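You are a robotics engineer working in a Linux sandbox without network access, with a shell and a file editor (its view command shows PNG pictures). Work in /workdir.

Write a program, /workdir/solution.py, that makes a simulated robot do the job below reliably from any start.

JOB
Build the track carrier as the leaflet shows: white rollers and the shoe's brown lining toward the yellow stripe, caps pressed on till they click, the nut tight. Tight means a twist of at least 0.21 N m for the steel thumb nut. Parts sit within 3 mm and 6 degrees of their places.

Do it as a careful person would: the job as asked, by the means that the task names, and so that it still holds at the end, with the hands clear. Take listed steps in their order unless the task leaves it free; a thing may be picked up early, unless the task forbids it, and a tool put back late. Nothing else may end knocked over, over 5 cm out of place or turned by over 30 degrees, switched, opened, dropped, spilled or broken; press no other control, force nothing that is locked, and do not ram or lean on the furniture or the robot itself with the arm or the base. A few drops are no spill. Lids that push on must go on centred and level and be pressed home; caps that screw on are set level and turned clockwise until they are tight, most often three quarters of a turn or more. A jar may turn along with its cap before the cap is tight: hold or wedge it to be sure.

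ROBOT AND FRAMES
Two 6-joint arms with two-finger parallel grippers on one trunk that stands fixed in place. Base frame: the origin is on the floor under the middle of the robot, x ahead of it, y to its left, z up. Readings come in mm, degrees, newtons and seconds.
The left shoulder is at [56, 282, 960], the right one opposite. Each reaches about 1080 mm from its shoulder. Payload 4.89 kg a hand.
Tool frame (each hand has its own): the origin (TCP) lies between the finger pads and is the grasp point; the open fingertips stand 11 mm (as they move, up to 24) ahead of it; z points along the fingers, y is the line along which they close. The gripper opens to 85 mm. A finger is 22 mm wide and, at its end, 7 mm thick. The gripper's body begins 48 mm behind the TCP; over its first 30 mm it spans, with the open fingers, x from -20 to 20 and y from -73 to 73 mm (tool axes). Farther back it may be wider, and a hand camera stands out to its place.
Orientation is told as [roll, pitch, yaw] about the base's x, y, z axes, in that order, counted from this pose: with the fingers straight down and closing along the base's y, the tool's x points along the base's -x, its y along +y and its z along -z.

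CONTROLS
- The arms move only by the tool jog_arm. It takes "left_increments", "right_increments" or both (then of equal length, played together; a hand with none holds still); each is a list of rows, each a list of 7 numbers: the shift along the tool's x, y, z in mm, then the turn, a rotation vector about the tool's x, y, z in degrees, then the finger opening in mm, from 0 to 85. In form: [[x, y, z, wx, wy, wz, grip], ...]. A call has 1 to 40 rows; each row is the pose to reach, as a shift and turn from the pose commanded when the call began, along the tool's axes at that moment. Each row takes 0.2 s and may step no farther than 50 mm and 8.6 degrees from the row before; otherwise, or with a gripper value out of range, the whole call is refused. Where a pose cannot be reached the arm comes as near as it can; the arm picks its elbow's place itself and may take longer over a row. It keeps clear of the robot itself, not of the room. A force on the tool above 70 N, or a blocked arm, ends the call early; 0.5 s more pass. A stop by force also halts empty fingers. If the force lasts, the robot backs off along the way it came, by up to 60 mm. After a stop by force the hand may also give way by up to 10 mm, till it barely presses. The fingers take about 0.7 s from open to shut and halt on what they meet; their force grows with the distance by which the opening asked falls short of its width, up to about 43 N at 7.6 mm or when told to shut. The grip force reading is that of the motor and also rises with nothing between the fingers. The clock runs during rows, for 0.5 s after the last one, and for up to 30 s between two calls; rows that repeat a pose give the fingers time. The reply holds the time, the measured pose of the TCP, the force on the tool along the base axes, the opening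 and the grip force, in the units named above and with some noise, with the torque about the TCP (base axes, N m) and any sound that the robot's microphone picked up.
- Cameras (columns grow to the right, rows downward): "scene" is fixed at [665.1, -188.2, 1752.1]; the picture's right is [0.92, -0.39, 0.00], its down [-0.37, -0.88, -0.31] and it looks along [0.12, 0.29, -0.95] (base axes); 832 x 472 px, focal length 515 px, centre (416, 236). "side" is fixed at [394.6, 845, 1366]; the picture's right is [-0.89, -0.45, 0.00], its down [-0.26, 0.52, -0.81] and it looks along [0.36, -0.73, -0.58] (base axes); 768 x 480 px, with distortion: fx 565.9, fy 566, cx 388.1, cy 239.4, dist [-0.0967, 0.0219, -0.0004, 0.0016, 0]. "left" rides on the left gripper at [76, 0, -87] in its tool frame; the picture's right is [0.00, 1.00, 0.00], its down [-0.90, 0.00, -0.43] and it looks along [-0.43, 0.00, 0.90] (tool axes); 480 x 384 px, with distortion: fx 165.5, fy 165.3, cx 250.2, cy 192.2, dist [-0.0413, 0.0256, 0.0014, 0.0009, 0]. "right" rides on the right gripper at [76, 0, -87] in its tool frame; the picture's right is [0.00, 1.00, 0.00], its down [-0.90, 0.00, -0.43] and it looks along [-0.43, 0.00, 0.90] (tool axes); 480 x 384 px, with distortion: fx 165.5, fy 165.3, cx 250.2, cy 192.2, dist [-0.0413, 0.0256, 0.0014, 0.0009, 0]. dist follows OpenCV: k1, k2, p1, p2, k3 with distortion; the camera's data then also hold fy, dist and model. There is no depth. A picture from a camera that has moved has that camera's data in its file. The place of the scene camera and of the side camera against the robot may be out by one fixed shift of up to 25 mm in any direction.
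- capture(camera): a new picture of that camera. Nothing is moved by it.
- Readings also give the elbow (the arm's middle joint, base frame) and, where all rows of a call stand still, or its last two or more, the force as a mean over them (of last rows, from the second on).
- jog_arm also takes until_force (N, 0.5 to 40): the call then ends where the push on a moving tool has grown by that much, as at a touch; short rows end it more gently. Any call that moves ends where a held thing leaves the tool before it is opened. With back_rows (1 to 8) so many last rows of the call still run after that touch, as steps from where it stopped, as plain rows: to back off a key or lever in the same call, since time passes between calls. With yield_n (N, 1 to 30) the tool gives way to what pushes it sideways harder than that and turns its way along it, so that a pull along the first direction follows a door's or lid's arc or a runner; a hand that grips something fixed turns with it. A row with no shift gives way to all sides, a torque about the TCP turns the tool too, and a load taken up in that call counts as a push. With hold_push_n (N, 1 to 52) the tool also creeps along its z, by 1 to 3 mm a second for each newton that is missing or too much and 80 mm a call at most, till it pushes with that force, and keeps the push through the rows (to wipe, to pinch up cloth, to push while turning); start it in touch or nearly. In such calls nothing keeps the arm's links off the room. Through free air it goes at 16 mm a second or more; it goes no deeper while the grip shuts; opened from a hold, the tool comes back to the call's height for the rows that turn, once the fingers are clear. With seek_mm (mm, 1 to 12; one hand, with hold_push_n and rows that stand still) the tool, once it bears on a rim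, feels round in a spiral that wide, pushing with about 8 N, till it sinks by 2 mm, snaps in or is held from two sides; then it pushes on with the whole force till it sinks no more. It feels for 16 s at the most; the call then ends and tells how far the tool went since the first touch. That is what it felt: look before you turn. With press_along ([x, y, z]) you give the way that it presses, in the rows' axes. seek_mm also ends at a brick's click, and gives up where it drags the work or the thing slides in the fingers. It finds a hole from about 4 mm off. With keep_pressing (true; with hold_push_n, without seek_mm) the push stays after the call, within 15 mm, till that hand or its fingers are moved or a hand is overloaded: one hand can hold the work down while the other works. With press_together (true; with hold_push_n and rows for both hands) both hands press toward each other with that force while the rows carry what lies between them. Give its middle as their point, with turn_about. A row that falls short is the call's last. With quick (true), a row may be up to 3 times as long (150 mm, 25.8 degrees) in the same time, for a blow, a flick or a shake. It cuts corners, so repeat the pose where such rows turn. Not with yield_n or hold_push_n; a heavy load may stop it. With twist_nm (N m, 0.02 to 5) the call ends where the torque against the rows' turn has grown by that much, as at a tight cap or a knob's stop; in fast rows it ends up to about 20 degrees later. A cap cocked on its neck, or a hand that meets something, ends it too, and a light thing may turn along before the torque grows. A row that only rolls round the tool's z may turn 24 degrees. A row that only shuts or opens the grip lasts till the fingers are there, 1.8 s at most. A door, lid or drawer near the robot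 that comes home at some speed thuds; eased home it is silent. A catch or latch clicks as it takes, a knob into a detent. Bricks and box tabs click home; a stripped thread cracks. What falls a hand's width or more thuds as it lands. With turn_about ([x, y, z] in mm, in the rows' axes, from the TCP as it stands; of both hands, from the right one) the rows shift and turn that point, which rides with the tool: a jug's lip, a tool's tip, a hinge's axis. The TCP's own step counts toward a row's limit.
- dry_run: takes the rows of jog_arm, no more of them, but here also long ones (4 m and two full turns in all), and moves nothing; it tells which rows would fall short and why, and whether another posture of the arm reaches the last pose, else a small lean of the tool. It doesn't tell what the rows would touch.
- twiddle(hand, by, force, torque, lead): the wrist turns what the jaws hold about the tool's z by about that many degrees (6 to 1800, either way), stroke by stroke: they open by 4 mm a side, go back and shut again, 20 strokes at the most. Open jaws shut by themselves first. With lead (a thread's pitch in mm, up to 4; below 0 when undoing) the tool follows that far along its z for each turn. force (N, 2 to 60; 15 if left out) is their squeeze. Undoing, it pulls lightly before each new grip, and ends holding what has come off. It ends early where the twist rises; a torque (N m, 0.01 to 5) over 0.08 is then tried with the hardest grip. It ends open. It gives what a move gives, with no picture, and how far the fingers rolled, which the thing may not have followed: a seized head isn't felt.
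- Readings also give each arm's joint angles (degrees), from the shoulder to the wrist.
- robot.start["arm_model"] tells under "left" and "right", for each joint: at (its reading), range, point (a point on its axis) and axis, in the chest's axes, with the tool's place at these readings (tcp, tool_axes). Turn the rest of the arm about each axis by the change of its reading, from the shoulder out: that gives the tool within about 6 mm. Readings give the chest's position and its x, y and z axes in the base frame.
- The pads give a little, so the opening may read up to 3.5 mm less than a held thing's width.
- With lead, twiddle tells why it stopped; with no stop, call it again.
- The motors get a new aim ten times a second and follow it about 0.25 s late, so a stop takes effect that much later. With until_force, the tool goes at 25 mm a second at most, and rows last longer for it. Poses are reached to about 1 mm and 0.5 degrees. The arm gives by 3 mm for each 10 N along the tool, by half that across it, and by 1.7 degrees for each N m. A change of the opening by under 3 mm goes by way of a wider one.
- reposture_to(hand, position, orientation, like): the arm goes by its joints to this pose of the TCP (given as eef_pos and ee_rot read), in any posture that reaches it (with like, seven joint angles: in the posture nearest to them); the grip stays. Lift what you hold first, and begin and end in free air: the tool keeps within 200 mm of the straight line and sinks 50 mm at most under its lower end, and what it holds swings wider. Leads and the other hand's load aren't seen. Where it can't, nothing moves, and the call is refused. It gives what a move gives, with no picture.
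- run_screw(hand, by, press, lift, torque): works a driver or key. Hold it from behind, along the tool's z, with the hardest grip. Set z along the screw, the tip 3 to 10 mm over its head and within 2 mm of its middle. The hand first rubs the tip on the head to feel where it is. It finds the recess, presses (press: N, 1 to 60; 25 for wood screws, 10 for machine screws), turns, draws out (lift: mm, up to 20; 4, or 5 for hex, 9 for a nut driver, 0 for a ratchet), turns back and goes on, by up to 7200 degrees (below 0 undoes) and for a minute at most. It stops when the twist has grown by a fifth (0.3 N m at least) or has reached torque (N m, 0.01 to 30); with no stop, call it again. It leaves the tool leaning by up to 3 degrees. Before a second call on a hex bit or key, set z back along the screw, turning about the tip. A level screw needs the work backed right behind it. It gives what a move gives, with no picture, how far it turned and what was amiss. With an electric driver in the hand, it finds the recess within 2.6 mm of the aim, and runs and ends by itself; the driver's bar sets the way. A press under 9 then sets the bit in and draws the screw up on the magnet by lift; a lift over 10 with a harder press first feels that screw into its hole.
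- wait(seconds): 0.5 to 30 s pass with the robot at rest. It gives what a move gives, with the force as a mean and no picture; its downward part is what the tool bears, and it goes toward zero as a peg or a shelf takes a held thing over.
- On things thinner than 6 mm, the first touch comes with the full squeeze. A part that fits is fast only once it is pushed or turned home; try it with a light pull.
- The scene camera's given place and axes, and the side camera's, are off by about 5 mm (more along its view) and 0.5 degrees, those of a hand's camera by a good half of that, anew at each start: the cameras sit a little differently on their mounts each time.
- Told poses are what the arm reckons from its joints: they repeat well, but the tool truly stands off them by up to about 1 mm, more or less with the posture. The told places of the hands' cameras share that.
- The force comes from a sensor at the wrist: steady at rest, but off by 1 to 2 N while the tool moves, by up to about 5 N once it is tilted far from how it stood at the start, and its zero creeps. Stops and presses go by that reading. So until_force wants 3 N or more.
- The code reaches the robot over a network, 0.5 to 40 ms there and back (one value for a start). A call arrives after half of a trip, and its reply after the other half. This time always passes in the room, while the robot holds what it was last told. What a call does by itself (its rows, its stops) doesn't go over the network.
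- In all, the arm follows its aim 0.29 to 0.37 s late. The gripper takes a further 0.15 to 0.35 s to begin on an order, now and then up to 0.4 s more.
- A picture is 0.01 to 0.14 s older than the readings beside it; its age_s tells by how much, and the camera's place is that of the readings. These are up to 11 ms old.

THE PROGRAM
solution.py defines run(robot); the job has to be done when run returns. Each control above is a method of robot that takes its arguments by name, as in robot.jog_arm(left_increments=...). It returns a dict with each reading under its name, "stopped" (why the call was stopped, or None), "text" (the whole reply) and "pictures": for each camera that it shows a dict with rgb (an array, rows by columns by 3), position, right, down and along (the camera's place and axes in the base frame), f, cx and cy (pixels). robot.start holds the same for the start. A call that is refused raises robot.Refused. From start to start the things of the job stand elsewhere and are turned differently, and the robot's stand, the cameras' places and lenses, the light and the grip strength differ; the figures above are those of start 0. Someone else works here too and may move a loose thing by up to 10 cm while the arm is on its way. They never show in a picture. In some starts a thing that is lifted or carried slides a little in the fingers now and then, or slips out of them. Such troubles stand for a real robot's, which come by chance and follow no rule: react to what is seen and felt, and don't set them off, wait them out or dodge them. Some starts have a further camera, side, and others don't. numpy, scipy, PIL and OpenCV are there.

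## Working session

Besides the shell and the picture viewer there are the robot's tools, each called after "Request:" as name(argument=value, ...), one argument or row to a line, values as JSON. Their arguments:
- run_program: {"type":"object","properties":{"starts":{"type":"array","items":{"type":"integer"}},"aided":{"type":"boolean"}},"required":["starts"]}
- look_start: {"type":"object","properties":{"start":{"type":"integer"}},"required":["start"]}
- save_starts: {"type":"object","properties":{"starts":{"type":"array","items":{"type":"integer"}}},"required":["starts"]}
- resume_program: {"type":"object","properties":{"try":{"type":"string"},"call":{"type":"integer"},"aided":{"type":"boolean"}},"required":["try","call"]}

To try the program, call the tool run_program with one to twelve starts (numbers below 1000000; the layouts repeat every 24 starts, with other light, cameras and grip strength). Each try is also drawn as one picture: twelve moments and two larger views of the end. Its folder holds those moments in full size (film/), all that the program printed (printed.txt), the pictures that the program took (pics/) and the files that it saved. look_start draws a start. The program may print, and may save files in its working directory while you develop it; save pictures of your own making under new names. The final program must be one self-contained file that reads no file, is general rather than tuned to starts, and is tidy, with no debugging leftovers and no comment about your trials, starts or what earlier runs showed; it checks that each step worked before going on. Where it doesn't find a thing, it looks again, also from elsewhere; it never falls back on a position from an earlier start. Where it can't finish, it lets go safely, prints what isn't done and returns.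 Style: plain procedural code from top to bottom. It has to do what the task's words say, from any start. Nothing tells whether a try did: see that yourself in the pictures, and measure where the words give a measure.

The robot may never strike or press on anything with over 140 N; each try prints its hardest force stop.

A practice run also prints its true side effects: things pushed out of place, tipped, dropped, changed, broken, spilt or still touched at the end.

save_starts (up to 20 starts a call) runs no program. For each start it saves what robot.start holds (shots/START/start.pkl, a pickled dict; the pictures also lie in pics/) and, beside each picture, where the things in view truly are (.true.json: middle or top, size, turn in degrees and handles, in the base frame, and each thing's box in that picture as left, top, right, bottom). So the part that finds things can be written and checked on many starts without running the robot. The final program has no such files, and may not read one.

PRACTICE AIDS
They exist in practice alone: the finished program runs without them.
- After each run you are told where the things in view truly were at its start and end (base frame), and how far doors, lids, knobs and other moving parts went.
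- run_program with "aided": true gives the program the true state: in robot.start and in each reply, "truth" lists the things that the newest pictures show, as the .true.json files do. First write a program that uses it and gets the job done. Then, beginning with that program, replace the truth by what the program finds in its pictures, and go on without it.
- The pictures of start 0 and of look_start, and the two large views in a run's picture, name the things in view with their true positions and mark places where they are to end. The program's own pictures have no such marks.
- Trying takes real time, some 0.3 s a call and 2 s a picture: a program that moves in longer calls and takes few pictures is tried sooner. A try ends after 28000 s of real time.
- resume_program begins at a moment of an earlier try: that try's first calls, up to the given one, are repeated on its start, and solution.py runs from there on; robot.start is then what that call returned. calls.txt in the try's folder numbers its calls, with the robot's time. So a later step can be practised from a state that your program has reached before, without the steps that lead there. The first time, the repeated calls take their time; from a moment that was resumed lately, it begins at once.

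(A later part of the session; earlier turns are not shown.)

Request:
run_program(
  starts=[0,1,4,6,19,23,2,5],
  aided=true,
)

```text
start 0: the program ran to its end; ended at 686 s after 340 calls; force stops 0; side effects: none; picture: runs/015_start0/film.png
truly, at the start (base frame, mm): carrier deck middle [920.0, 197.0, 773.0], turned -2.0 degrees; grooved steel roller middle [827.0, 336.0, 756.0], turned 136.0 degrees; grooved steel roller middle [849.0, 547.0, 748.0], turned 12.0 degrees; white roller middle [715.0, 222.0, 748.0], turned -30.0 degrees; white roller middle [1019.0, 304.0, 748.0], turned 96.0 degrees; green spring middle [834.0, 74.0, 752.0], turned 25.0 degrees; green spring middle [721.0, -132.0, 752.0], turned 70.0 degrees; belt shoe middle [954.0, 52.0, 747.0], turned 106.0 degrees; red axle cap middle [661.0, 15.0, 747.0], turned -152.0 degrees; red axle cap middle [681.0, -133.0, 747.0], turned 89.0 degrees; red axle cap middle [740.0, 149.0, 747.0], turned 9.0 degrees; red axle cap middle [783.0, -248.0, 747.0], turned 142.0 degrees; steel thumb nut middle [753.0, 42.0, 747.0], turned -35.0 degrees; kit board middle [804.0, 402.0, 744.0], turned -89.0 degrees
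truly, at the end (base frame, mm): carrier deck middle [921.0, 197.0, 773.0], turned -2.0 degrees; grooved steel roller middle [1003.0, 228.0, 765.0], turned 128.0 degrees; grooved steel roller middle [843.0, 234.0, 765.0], turned -11.0 degrees; white roller middle [1000.0, 160.0, 765.0], turned -8.0 degrees; white roller middle [841.0, 166.0, 765.0], turned 110.0 degrees; green spring middle [886.0, 198.0, 766.0], turned 33.0 degrees; green spring middle [958.0, 196.0, 766.0], turned 95.0 degrees; belt shoe middle [922.0, 195.0, 785.0], turned -2.0 degrees; red axle cap middle [840.0, 166.0, 781.0], turned -138.0 degrees; red axle cap middle [1003.0, 229.0, 781.0], turned 118.0 degrees; red axle cap middle [1000.0, 161.0, 781.0], turned 13.0 degrees; red axle cap middle [843.0, 234.0, 781.0], turned 170.0 degrees; steel thumb nut middle [921.0, 197.0, 799.0], turned -63.0 degrees; kit board middle [804.0, 402.0, 744.0], turned -89.0 degrees; blue sensor carton middle [745.0, -740.0, 749.0], turned -6.0 degrees; yellow bracket carton middle [850.0, -740.0, 749.0], turned 7.0 degrees
done 12

start 1: the program ran to its end; ended at 488 s after 301 calls; force stops 0; side effects: none; picture: runs/015_start1/film.png
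truly, at the start (base frame, mm): carrier deck middle [885.0, 194.0, 773.0], turned -162.0 degrees; grooved steel roller middle [671.0, 245.0, 748.0], turned 53.0 degrees; grooved steel roller middle [896.0, 325.0, 748.0], turned 12.0 degrees; white roller middle [933.0, 524.0, 748.0], turned -32.0 degrees; white roller middle [616.0, 387.0, 748.0], turned -164.0 degrees; green spring middle [850.0, -58.0, 760.0], turned -49.0 degrees; green spring middle [739.0, 218.0, 752.0], turned -5.0 degrees; belt shoe middle [652.0, 65.0, 747.0], turned -41.0 degrees; red axle cap middle [852.0, -215.0, 747.0], turned -118.0 degrees; red axle cap middle [679.0, -28.0, 747.0], turned 108.0 degrees; red axle cap middle [907.0, -155.0, 747.0], turned 83.0 degrees; red axle cap middle [745.0, -195.0, 747.0], turned -160.0 degrees; steel thumb nut middle [945.0, 50.0, 752.0], turned -99.0 degrees; kit board middle [859.0, 3.0, 744.0], turned -89.0 degrees; kit board middle [775.0, 390.0, 744.0], turned -90.0 degrees
truly, at the end (base frame, mm): carrier deck middle [911.0, 228.0, 773.0], turned -161.0 degrees; grooved steel roller middle [846.0, 169.0, 765.0], turned 75.0 degrees; grooved steel roller middle [998.0, 222.0, 765.0], turned 54.0 degrees; white roller middle [975.0, 286.0, 765.0], turned -24.0 degrees; white roller middle [824.0, 233.0, 765.0], turned -157.0 degrees; green spring middle [850.0, -58.0, 760.0], turned -49.0 degrees; green spring middle [739.0, 218.0, 752.0], turned -5.0 degrees; belt shoe middle [652.0, 65.0, 747.0], turned -41.0 degrees; red axle cap middle [852.0, -215.0, 747.0], turned -118.0 degrees; red axle cap middle [625.0, -48.0, 747.0], turned 53.0 degrees; red axle cap middle [907.0, -155.0, 747.0], turned 83.0 degrees; red axle cap middle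 [745.0, -195.0, 747.0], turned -160.0 degrees; steel thumb nut middle [945.0, 50.0, 752.0], turned -99.0 degrees; kit board middle [775.0, 390.0, 744.0], turned -90.0 degrees; blue sensor carton middle [695.0, -740.0, 749.0], turned -6.0 degrees; yellow bracket carton middle [800.0, -740.0, 749.0], turned 7.0 degrees
Not done: cap at (-80.0, 34.0)
Not done: cap at (80.0, 34.0)
Not done: cap at (-80.0, -34.0)
Not done: cap at (80.0, -34.0)
Not done: spring at (-35.0, 0.0)
Not done: spring at (35.0, 0.0)
Not done: shoe at (0.0, 0.0)
Not done: nut at (0.0, 0.0)
done 4

start 4: the program ran to its end; ended at 1048 s after 646 calls; force stops 1, the hardest at 75 N; side effects: none; picture: runs/015_start4/film.png
truly, at the start (base frame, mm): carrier deck middle [767.0, 99.0, 773.0], turned -83.0 degrees; grooved steel roller middle [652.0, 185.0, 748.0], turned -118.0 degrees; grooved steel roller middle [912.0, 191.0, 748.0], turned -29.0 degrees; white roller middle [732.0, 408.0, 756.0], turned -47.0 degrees; white roller middle [912.0, 463.0, 748.0], turned 23.0 degrees; green spring middle [665.0, -312.0, 752.0], turned 51.0 degrees; green spring middle [891.0, -37.0, 752.0], turned 89.0 degrees; belt shoe middle [625.0, 7.0, 747.0], turned 153.0 degrees; red axle cap middle [865.0, -131.0, 748.0], turned 90.0 degrees; red axle cap middle [666.0, -67.0, 747.0], turned 180.0 degrees; red axle cap middle [850.0, -77.0, 755.0], turned 51.0 degrees; red axle cap middle [907.0, -118.0, 747.0], turned 66.0 degrees; steel thumb nut middle [920.0, -207.0, 747.0], turned -67.0 degrees; kit board middle [748.0, 336.0, 744.0], turned -71.0 degrees; kit board middle [772.0, -154.0, 744.0], turned -89.0 degrees
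truly, at the end (base frame, mm): carrier deck middle [768.0, 99.0, 773.0], turned -83.0 degrees; grooved steel roller middle [811.0, 23.0, 765.0], turned -115.0 degrees; grooved steel roller middle [793.0, 182.0, 765.0], turned -7.0 degrees; white roller middle [744.0, 15.0, 765.0], turned -79.0 degrees; white roller middle [725.0, 174.0, 765.0], turned 14.0 degrees; green spring middle [764.0, 134.0, 766.0], turned 141.0 degrees; green spring middle [773.0, 63.0, 766.0], turned 56.0 degrees; belt shoe middle [766.0, 98.0, 785.0], turned -83.0 degrees; red axle cap middle [811.0, 23.0, 781.0], turned 120.0 degrees; red axle cap middle [743.0, 15.0, 781.0], turned -171.0 degrees; red axle cap middle [792.0, 182.0, 781.0], turned 71.0 degrees; red axle cap middle [725.0, 174.0, 781.0], turned 80.0 degrees; steel thumb nut middle [768.0, 99.0, 799.0], turned -68.0 degrees; kit board middle [748.0, 336.0, 744.0], turned -71.0 degrees; blue sensor carton middle [695.0, -790.0, 749.0], turned -6.0 degrees; kit board middle [772.0, -154.0, 744.0], turned -89.0 degrees
Not done: nut at (0.0, 0.0)
done 11

start 6: the program ran to its end; ended at 834 s after 426 calls; force stops 0; side effects: none; picture: runs/015_start6/film.png
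truly, at the start (base frame, mm): carrier deck middle [794.0, 109.0, 773.0], turned -90.0 degrees; grooved steel roller middle [662.0, 323.0, 748.0], turned -109.0 degrees; grooved steel roller middle [757.0, 257.0, 748.0], turned 110.0 degrees; white roller middle [816.0, 546.0, 748.0], turned 151.0 degrees; white roller middle [627.0, 212.0, 748.0], turned 34.0 degrees; green spring middle [661.0, -138.0, 752.0], turned 124.0 degrees; green spring middle [815.0, 267.0, 752.0], turned 100.0 degrees; belt shoe middle [898.0, 247.0, 747.0], turned -101.0 degrees; red axle cap middle [648.0, 142.0, 747.0], turned -129.0 degrees; red axle cap middle [911.0, 30.0, 747.0], turned 141.0 degrees; red axle cap middle [851.0, -239.0, 747.0], turned -117.0 degrees; red axle cap middle [801.0, -276.0, 747.0], turned 159.0 degrees; steel thumb nut middle [700.0, -259.0, 747.0], turned -175.0 degrees; kit board middle [775.0, 390.0, 744.0], turned -90.0 degrees; kit board middle [801.0, -131.0, 744.0], turned -87.0 degrees
truly, at the end (base frame, mm): carrier deck middle [794.0, 108.0, 773.0], turned -90.0 degrees; grooved steel roller middle [828.0, 28.0, 765.0], turned -106.0 degrees; grooved steel roller middle [828.0, 187.0, 765.0], turned 154.0 degrees; white roller middle [760.0, 187.0, 765.0], turned 124.0 degrees; white roller middle [761.0, 28.0, 765.0], turned 34.0 degrees; green spring middle [794.0, 143.0, 766.0], turned 112.0 degrees; green spring middle [795.0, 72.0, 766.0], turned 49.0 degrees; belt shoe middle [792.0, 108.0, 785.0], turned -90.0 degrees; red axle cap middle [760.0, 28.0, 781.0], turned -148.0 degrees; red axle cap middle [760.0, 188.0, 781.0], turned 172.0 degrees; red axle cap middle [828.0, 188.0, 781.0], turned -121.0 degrees; red axle cap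 middle [828.0, 28.0, 781.0], turned -168.0 degrees; steel thumb nut middle [794.0, 108.0, 799.0], turned -131.0 degrees; kit board middle [775.0, 390.0, 744.0], turned -90.0 degrees; blue sensor carton middle [695.0, -740.0, 749.0], turned -6.0 degrees; yellow bracket carton middle [800.0, -740.0, 749.0], turned 7.0 degrees
done 12

start 19: the program ran to its end; ended at 1678 s after 1009 calls; force stops 0; side effects: none; picture: runs/015_start19/film.png
truly, at the start (base frame, mm): carrier deck middle [888.0, 80.0, 773.0], turned 32.0 degrees; grooved steel roller middle [809.0, 338.0, 756.0], turned 180.0 degrees; grooved steel roller middle [939.0, 387.0, 748.0], turned -32.0 degrees; white roller middle [875.0, 433.0, 748.0], turned 173.0 degrees; white roller middle [910.0, 272.0, 748.0], turned -177.0 degrees; green spring middle [940.0, -215.0, 748.0], turned -92.0 degrees; green spring middle [887.0, -206.0, 760.0], turned 89.0 degrees; belt shoe middle [690.0, 170.0, 747.0], turned 27.0 degrees; red axle cap middle [996.0, -212.0, 747.0], turned 36.0 degrees; red axle cap middle [642.0, -88.0, 747.0], turned -1.0 degrees; red axle cap middle [724.0, -3.0, 747.0], turned -96.0 degrees; red axle cap middle [980.0, -80.0, 747.0], turned 148.0 degrees; steel thumb nut middle [792.0, -69.0, 755.0], turned -156.0 degrees; kit board middle [746.0, 324.0, 744.0], turned -91.0 degrees
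truly, at the end (base frame, mm): carrier deck middle [891.0, 81.0, 773.0], turned 32.0 degrees; grooved steel roller middle [940.0, 152.0, 765.0], turned 179.0 degrees; grooved steel roller middle [805.0, 67.0, 765.0], turned -70.0 degrees; white roller middle [841.0, 10.0, 765.0], turned 143.0 degrees; white roller middle [977.0, 95.0, 765.0], turned -164.0 degrees; green spring middle [921.0, 100.0, 766.0], turned -4.0 degrees; green spring middle [861.0, 62.0, 766.0], turned 127.0 degrees; belt shoe middle [891.0, 79.0, 785.0], turned 32.0 degrees; red axle cap middle [940.0, 152.0, 781.0], turned -16.0 degrees; red axle cap middle [976.0, 95.0, 781.0], turned 18.0 degrees; red axle cap middle [841.0, 10.0, 781.0], turned -94.0 degrees; red axle cap middle [805.0, 67.0, 781.0], turned 156.0 degrees; steel thumb nut middle [891.0, 81.0, 799.0], turned 165.0 degrees; kit board middle [746.0, 324.0, 744.0], turned -91.0 degrees; blue sensor carton middle [745.0, -790.0, 749.0], turned -6.0 degrees; yellow bracket carton middle [850.0, -790.0, 749.0], turned 7.0 degrees
Not done: nut at (0.0, 0.0)
done 11

start 23: the program ran to its end; ended at 759 s after 388 calls; force stops 0; side effects: none; picture: runs/015_start23/film.png
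truly, at the start (base frame, mm): carrier deck middle [834.0, 49.0, 773.0], turned -29.0 degrees; grooved steel roller middle [747.0, 292.0, 756.0], turned 153.0 degrees; grooved steel roller middle [854.0, 227.0, 756.0], turned 42.0 degrees; white roller middle [647.0, 229.0, 748.0], turned -169.0 degrees; white roller middle [738.0, 427.0, 748.0], turned -106.0 degrees; green spring middle [601.0, 169.0, 752.0], turned -122.0 degrees; green spring middle [882.0, -227.0, 752.0], turned 114.0 degrees; belt shoe middle [666.0, 32.0, 747.0], turned -73.0 degrees; red axle cap middle [757.0, -219.0, 755.0], turned -53.0 degrees; red axle cap middle [627.0, -113.0, 747.0], turned 89.0 degrees; red axle cap middle [1006.0, -41.0, 747.0], turned -106.0 degrees; red axle cap middle [866.0, -106.0, 747.0], turned -166.0 degrees; steel thumb nut middle [599.0, 1.0, 747.0], turned 145.0 degrees; kit board middle [805.0, 287.0, 744.0], turned -68.0 degrees; kit board middle [759.0, -154.0, 744.0], turned -91.0 degrees
truly, at the end (base frame, mm): carrier deck middle [835.0, 49.0, 773.0], turned -29.0 degrees; grooved steel roller middle [783.0, 118.0, 765.0], turned 91.0 degrees; grooved steel roller middle [922.0, 39.0, 765.0], turned 30.0 degrees; white roller middle [749.0, 59.0, 765.0], turned -157.0 degrees; white roller middle [888.0, -20.0, 765.0], turned -114.0 degrees; green spring middle [866.0, 31.0, 766.0], turned -139.0 degrees; green spring middle [804.0, 67.0, 766.0], turned 128.0 degrees; belt shoe middle [834.0, 47.0, 785.0], turned -30.0 degrees; red axle cap middle [782.0, 118.0, 781.0], turned -31.0 degrees; red axle cap middle [888.0, -20.0, 781.0], turned 102.0 degrees; red axle cap middle [749.0, 59.0, 781.0], turned -80.0 degrees; red axle cap middle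 [922.0, 39.0, 781.0], turned -34.0 degrees; steel thumb nut middle [835.0, 49.0, 799.0], turned 114.0 degrees; kit board middle [759.0, -154.0, 744.0], turned -91.0 degrees; kit board middle [805.0, 287.0, 744.0], turned -68.0 degrees; leaflet middle [1148.0, 29.0, 873.0], turned -93.0 degrees
done 12

start 2: the program ran to its end; ended at 678 s after 352 calls; force stops 0; side effects: none; picture: runs/015_start2/film.png
truly, at the start (base frame, mm): carrier deck middle [860.0, 18.0, 773.0], turned 5.0 degrees; grooved steel roller middle [948.0, 188.0, 748.0], turned 101.0 degrees; grooved steel roller middle [941.0, 363.0, 748.0], turned 134.0 degrees; white roller middle [878.0, 501.0, 748.0], turned -50.0 degrees; white roller middle [886.0, 158.0, 748.0], turned -105.0 degrees; green spring middle [772.0, -157.0, 752.0], turned -29.0 degrees; green spring middle [823.0, -98.0, 752.0], turned 110.0 degrees; belt shoe middle [704.0, 94.0, 747.0], turned 96.0 degrees; red axle cap middle [798.0, 166.0, 747.0], turned 115.0 degrees; red axle cap middle [907.0, -123.0, 755.0], turned 10.0 degrees; red axle cap middle [839.0, 159.0, 747.0], turned 167.0 degrees; red axle cap middle [937.0, -217.0, 755.0], turned 170.0 degrees; steel thumb nut middle [656.0, 4.0, 747.0], turned -68.0 degrees; kit board middle [825.0, 340.0, 744.0], turned -90.0 degrees; kit board middle [957.0, -188.0, 744.0], turned -101.0 degrees
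truly, at the end (base frame, mm): carrier deck middle [841.0, 38.0, 773.0], turned 4.0 degrees; grooved steel roller middle [919.0, 77.0, 765.0], turned 116.0 degrees; grooved steel roller middle [759.0, 66.0, 765.0], turned 121.0 degrees; white roller middle [923.0, 9.0, 765.0], turned -70.0 degrees; white roller middle [764.0, -2.0, 765.0], turned -108.0 degrees; green spring middle [806.0, 35.0, 766.0], turned -17.0 degrees; green spring middle [878.0, 40.0, 766.0], turned 131.0 degrees; belt shoe middle [842.0, 36.0, 785.0], turned 4.0 degrees; red axle cap middle [923.0, 9.0, 781.0], turned 107.0 degrees; red axle cap middle [919.0, 77.0, 781.0], turned 34.0 degrees; red axle cap middle [764.0, -2.0, 781.0], turned 154.0 degrees; red axle cap middle [759.0, 66.0, 781.0], turned -164.0 degrees; steel thumb nut middle [841.0, 38.0, 799.0], turned -88.0 degrees; kit board middle [825.0, 340.0, 744.0], turned -90.0 degrees; blue sensor carton middle [745.0, -790.0, 749.0], turned -6.0 degrees; yellow bracket carton middle [850.0, -790.0, 749.0], turned 7.0 degrees
done 12

start 5: the program ran to its end; ended at 801 s after 407 calls; force stops 0; side effects: none; picture: runs/015_start5/film.png
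truly, at the start (base frame, mm): carrier deck middle [846.0, 109.0, 773.0], turned -94.0 degrees; grooved steel roller middle [739.0, 174.0, 748.0], turned -102.0 degrees; grooved steel roller middle [758.0, 276.0, 756.0], turned -41.0 degrees; white roller middle [718.0, 54.0, 748.0], turned 32.0 degrees; white roller middle [921.0, 468.0, 748.0], turned -44.0 degrees; green spring middle [801.0, -80.0, 760.0], turned -58.0 degrees; green spring middle [659.0, -143.0, 752.0], turned 103.0 degrees; belt shoe middle [663.0, -37.0, 747.0], turned -100.0 degrees; red axle cap middle [685.0, 134.0, 747.0], turned 15.0 degrees; red axle cap middle [1001.0, -225.0, 747.0], turned -79.0 degrees; red axle cap middle [954.0, -33.0, 747.0], turned -20.0 degrees; red axle cap middle [951.0, 166.0, 747.0], turned -16.0 degrees; steel thumb nut middle [874.0, -173.0, 755.0], turned -86.0 degrees; kit board middle [809.0, -111.0, 744.0], turned -92.0 degrees; kit board middle [816.0, 342.0, 744.0], turned -95.0 degrees
truly, at the end (base frame, mm): carrier deck middle [846.0, 108.0, 773.0], turned -94.0 degrees; grooved steel roller middle [886.0, 185.0, 765.0], turned -88.0 degrees; grooved steel roller middle [874.0, 26.0, 765.0], turned -58.0 degrees; white roller middle [806.0, 31.0, 765.0], turned 57.0 degrees; white roller middle [818.0, 190.0, 765.0], turned -51.0 degrees; green spring middle [844.0, 72.0, 766.0], turned -83.0 degrees; green spring middle [849.0, 143.0, 766.0], turned 66.0 degrees; belt shoe middle [844.0, 108.0, 785.0], turned -95.0 degrees; red axle cap middle [874.0, 26.0, 781.0], turned 11.0 degrees; red axle cap middle [806.0, 31.0, 781.0], turned -53.0 degrees; red axle cap middle [818.0, 190.0, 781.0], turned -8.0 degrees; red axle cap middle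 [886.0, 185.0, 781.0], turned 11.0 degrees; steel thumb nut middle [846.0, 108.0, 799.0], turned -90.0 degrees; kit board middle [816.0, 342.0, 744.0], turned -95.0 degrees; blue sensor carton middle [745.0, -790.0, 749.0], turned -6.0 degrees; yellow bracket carton middle [850.0, -790.0, 749.0], turned 7.0 degrees
done 12
```

```bash
cd /workdir/dev; ls; wc -l p*.py; python sm.py 015 1,4 80
```

```text
ba.pkl
base0.py
build.sh
collect.py
dbg.py
fit0.py
g1.py
g2.py
g3.py
g4.py
g5.py
geo.py
groups.pkl
lay.py
lib.py
mont.py
mounts.pkl
p1_motion.py
p2_vision.py
p3_models.py
p4_finding.py
p5_planning.py
p6_handling.py
q.py
s1.py
s2.py
sm.py
t1.py
t2.py
t3.py
t4.py
t5.py
t6.py
t7.py
t8.py
x1.py
x2.py
x3.py
x4.py
xlib.py
  176 p1_motion.py
  210 p2_vision.py
  229 p3_models.py
  313 p4_finding.py
  186 p5_planning.py
  298 p6_handling.py
 1412 total
== 015_start1 488 END done 4 pics 81 real 682 cpu 49
   67 None DECK MOVED 46.9 [ 912. 229.6 754.2 -160.8] # 20
   204 cap(-80,34) MOVE l [-31.7 0. ] -> -40 0 [ 625. -117.5 740. ] c 2
   228 cap(-80,34) MOVE l [-39.6 0. ] -> -35 0 [625. -50. 740.] c 1
   252 cap(-80,34) MOVE l [-23.2 0. ] -> -32 0 [690. -37.5 740. ] c 1
   276 cap(-80,34) MOVE l [-20. 0.] -> -35 0 [625. -47.5 740. ] c 1
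   300 cap(-80,34) MOVE l [-35. 0.] -> -32 0 [690. -37.5 740. ] c 1
   324 cap(-80,34) MOVE l [-32. 0.] -> -35 0 [625. -47.5 740. ] c 1
   348 cap(-80,34) MOVE l [-35. 0.] -> -32 0 [690. -37.5 740. ] c 1
   371 cap(-80,34) MOVE l [-32. 0.] -> -35 0 [625. -47.5 740. ] c 1
   395 cap(-80,34) MOVE l [-23. 0.] -> -32 0 [690. -37.5 740. ] c 1
   419 cap(-80,34) MOVE l [-20. 0.] -> -35 0 [625. -47.5 740. ] c 1
   443 cap(-80,34) MOVE l [-35. 0.] -> -32 0 [690. -37.5 740. ] c 1
   467 cap(-80,34) MOVE l [-32. 0.] -> -35 0 [625. -47.5 740. ] c 1
   483 cap(-80,34) STEP FAILED
== 015_start4 1048 END done 11 pics 204 real 1674 cpu 65
   224 cap(80,34) MOVE r [-0.1 32. ] -> 9 32 [ 627.5 -125. 740. ] c 88
   254 cap(80,34) MOVE l [-159.7 32. ] -> 24 -56 [627.5 92.5 740. ] c 28
   286 cap(80,34) MOVE l [-123.8 32. ] -> 30 -56 [625. 162.5 740. ] c 17
   529 nut(0,0) MOVE r [-0.9 0. ] -> 11 0 [ 632.5 -107.5 740. ] c 5
   789 nut(0,0) tight False
   792 nut(0,0) ! ['move'] left hand out of reach, approached as far as the arm can: row 13 (row 13: joint 6 at its end (1 is at the shoulder); short by 1.0 mm and 8.
   794 nut(0,0) ! ['move'] left hand out of reach, approached as far as the arm can: row 2 (row 2: joint 6 at its end (1 is at the shoulder); short by 1.0 mm and 8.0 
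   795 nut(0,0) tight False
   797 nut(0,0) ! ['move'] left hand out of reach, approached as far as the arm can: row 2 (row 2: joint 6 at its end (1 is at the shoulder); short by 1.0 mm and 8.0 
   799 nut(0,0) ! ['move'] left hand out of reach, approached as far as the arm can: row 2 (row 2: joint 6 at its end (1 is at the shoulder); short by 1.0 mm and 8.0 
   800 nut(0,0) tight False
   802 nut(0,0) ! ['move'] left hand out of reach, approached as far as the arm can: row 2 (row 2: joint 6 at its end (1 is at the shoulder); short by 1.0 mm and 8.0 
   804 nut(0,0) ! ['move'] left hand out of reach, approached as far as the arm can: row 2 (row 2: joint 6 at its end (1 is at the shoulder); short by 1.0 mm and 8.0 
   804 nut(0,0) tight False
   807 nut(0,0) ! ['move'] left hand out of reach, approached as far as the arm can: row 2 (row 2: joint 6 at its end (1 is at the shoulder); short by 14.0 mm and 8.0
   818 nut(0,0) ! ['move'] stopped in row 5 (left hand): the force on the tool passed its limit at 75 N (the readings are from after the stops so far: 1, the hardest 
   819 nut(0,0) ! ['move'] stops so far: 1, the hardest at 75 N
   823 nut(0,0) ! ['move'] stops so far: 1, the hardest at 75 N
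   825 nut(0,0) ! ['move'] left hand out of reach, approached as far as the arm can: row 3 (row 3: joint 6 at its end (1 is at the shoulder); short by 16.0 mm and 10.
   826 nut(0,0) ! ['move'] left hand out of reach, approached as far as the arm can: row 2 (row 2: joint 6 at its end (1 is at the shoulder); short by 14.0 mm and 8.0
   827 nut(0,0) ! ['move'] left hand out of reach, approached as far as the arm can: row 2 (row 2: joint 6 at its end (1 is at the shoulder); short by 11.0 mm and 7.0
   828 nut(0,0) ! ['move'] left hand out of reach, approached as far as the arm can: row 2 (row 2: joint 6 at its end (1 is at the shoulder); short by 6.0 mm and 7.0 
   829 nut(0,0) ! ['move'] left hand out of reach, approached as far as the arm can: row 2 (row 2: joint 6 at its end (1 is at the shoulder); short by 4.0 mm and 8.0 
   830 nut(0,0) ! ['move'] left hand out of reach, approached as far as the arm can: row 2 (row 2: joint 6 at its end (1 is at the shoulder); short by 6.0 mm and 8.0 
   830 nut(0,0) SURVEY True 
   832 nut(0,0) ! ['move'] stops so far: 1, the hardest at 75 N
   833 nut(0,0) ! ['move'] left hand out of reach, approached as far as the arm can: row 2 (row 2: joint 6 at its end (1 is at the shoulder); short by 13.0 mm and 8.0
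   835 nut(0,0) ! ['move'] stops so far: 1, the hardest at 75 N
   837 nut(0,0) ! ['move'] stops so far: 1, the hardest at 75 N
   839 nut(0,0) ! ['move'] stops so far: 1, the hardest at 75 N
   841 nut(0,0) ! ['move'] stops so far: 1, the hardest at 75 N
   843 nut(0,0) ! ['move'] stops so far: 1, the hardest at 75 N
   845 nut(0,0) ! ['move'] stops so far: 1, the hardest at 75 N
   846 nut(0,0) ! ['move'] stops so far: 1, the hardest at 75 N
   849 nut(0,0) ! ['move'] stops so far: 1, the hardest at 75 N
   850 nut(0,0) ! ['move'] left hand out of reach, approached as far as the arm can: row 2 (row 2: joint 6 at its end (1 is at the shoulder); short by 11.0 mm and 8.0
   851 nut(0,0) ! ['move'] left hand out of reach, approached as far as the arm can: row 2 (row 2: joint 6 at its end (1 is at the shoulder); short by 12.0 mm and 8.0
   852 nut(0,0) ! ['move'] left hand out of reach, approached as far as the arm can: row 2 (row 2: joint 6 at its end (1 is at the shoulder); short by 11.0 mm and 7.0
   854 nut(0,0) ! ['move'] left hand out of reach, approached as far as the arm can: row 2 (row 2: joint 6 at its end (1 is at the shoulder); short by 7.0 mm and 7.0 
   855 nut(0,0) ! ['move'] left hand out of reach, approached as far as the arm can: row 2 (row 2: joint 6 at its end (1 is at the shoulder); short by 4.0 mm and 8.0 
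   856 nut(0,0) ! ['move'] left hand out of reach, approached as far as the arm can: row 2 (row 2: joint 6 at its end (1 is at the shoulder); short by 4.0 mm and 8.0 
   856 nut(0,0) SURVEY True 
   858 nut(0,0) ! ['move'] stops so far: 1, the hardest at 75 N
   859 nut(0,0) ! ['move'] left hand out of reach, approached as far as the arm can: row 2 (row 2: joint 6 at its end (1 is at the shoulder); short by 13.0 mm and 8.0
   861 nut(0,0) ! ['move'] stops so far: 1, the hardest at 75 N
   863 nut(0,0) ! ['move'] stops so far: 1, the hardest at 75 N
   864 nut(0,0) ! ['move'] stops so far: 1, the hardest at 75 N
   867 nut(0,0) ! ['move'] stops so far: 1, the hardest at 75 N
   869 nut(0,0) ! ['move'] stops so far: 1, the hardest at 75 N
   871 nut(0,0) ! ['move'] stops so far: 1, the hardest at 75 N
   872 nut(0,0) ! ['move'] stops so far: 1, the hardest at 75 N
   875 nut(0,0) ! ['move'] stops so far: 1, the hardest at 75 N
   876 nut(0,0) ! ['move'] left hand out of reach, approached as far as the arm can: row 2 (row 2: joint 6 at its end (1 is at the shoulder); short by 12.0 mm and 8.0
   877 nut(0,0) ! ['move'] left hand out of reach, approached as far as the arm can: row 2 (row 2: joint 6 at its end (1 is at the shoulder); short by 13.0 mm and 8.0
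   878 nut(0,0) ! ['move'] left hand out of reach, approached as far as the arm can: row 2 (row 2: joint 6 at its end (1 is at the shoulder); short by 11.0 mm and 7.0
   879 nut(0,0) ! ['move'] left hand out of reach, approached as far as the arm can: row 2 (row 2: joint 6 at its end (1 is at the shoulder); short by 7.0 mm and 7.0 
   880 nut(0,0) ! ['move'] left hand out of reach, approached as far as the arm can: row 2 (row 2: joint 6 at its end (1 is at the shoulder); short by 4.0 mm and 8.0 
   881 nut(0,0) ! ['move'] left hand out of reach, approached as far as the arm can: row 2 (row 2: joint 6 at its end (1 is at the shoulder); short by 4.0 mm and 8.0 
   881 nut(0,0) SURVEY True 
   884 nut(0,0) ! ['move'] left hand out of reach, approached as far as the arm can: row 2 (row 2: joint 6 at its end (1 is at the shoulder); short by 10.0 mm and 8.0
   885 nut(0,0) ! ['move'] left hand out of reach, approached as far as the arm can: row 2 (row 2: joint 6 at its end (1 is at the shoulder); short by 3.0 mm and 8.0 
   886 nut(0,0) ! ['move'] left hand out of reach, approached as far as the arm can: row 2 (row 2: joint 6 at its end (1 is at the shoulder); short by 5.0 mm and 8.0 
   886 nut(0,0) MOVE l [-76.9 32. ] -> -44 -56 [632.5 142.5 740. ] c 10
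   889 nut(0,0) ! ['move'] left hand out of reach, approached as far as the arm can: row 2 (row 2: joint 6 at its end (1 is at the shoulder); short by 3.0 mm and 6.0 
   890 nut(0,0) ! ['move'] stops so far: 1, the hardest at 75 N
   890 nut(0,0) PICK FAILED [(85.1, 24.2, 1), (39.5, 10.4, 1), (39.5, 0.0, 0)] [ 1.7 -0.5] 0.24 # 146
   891 nut(0,0) ! ['move'] left hand out of reach, approached as far as the arm can: row 2 (row 2: joint 6 at its end (1 is at the shoulder); short by 8.0 mm and 8.0 
   893 nut(0,0) ! ['move'] left hand out of reach, approached as far as the arm can: row 2 (row 2: joint 6 at its end (1 is at the shoulder); short by 3.0 mm and 8.0 
   894 nut(0,0) ! ['move'] left hand out of reach, approached as far as the arm can: row 2 (row 2: joint 6 at its end (1 is at the shoulder); short by 4.0 mm and 8.0 
   894 nut(0,0) REJECTED nut [771.9 95.2 806.2] 1.1 # 147
   895 nut(0,0) ! ['move'] stops so far: 1, the hardest at 75 N
   896 nut(0,0) ! ['move'] left hand out of reach, approached as far as the arm can: row 2 (row 2: joint 6 at its end (1 is at the shoulder); short by 12.0 mm and 8.0
   898 nut(0,0) ! ['move'] stops so far: 1, the hardest at 75 N
   900 nut(0,0) ! ['move'] stops so far: 1, the hardest at 75 N
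   902 nut(0,0) ! ['move'] stops so far: 1, the hardest at 75 N
   904 nut(0,0) ! ['move'] stops so far: 1, the hardest at 75 N
   906 nut(0,0) ! ['move'] stops so far: 1, the hardest at 75 N
   908 nut(0,0) ! ['move'] stops so far: 1, the hardest at 75 N
   909 nut(0,0) ! ['move'] stops so far: 1, the hardest at 75 N
   913 nut(0,0) ! ['move'] stops so far: 1, the hardest at 75 N
   914 nut(0,0) ! ['move'] left hand out of reach, approached as far as the arm can: row 2 (row 2: joint 6 at its end (1 is at the shoulder); short by 13.0 mm and 8.0
   ...
```

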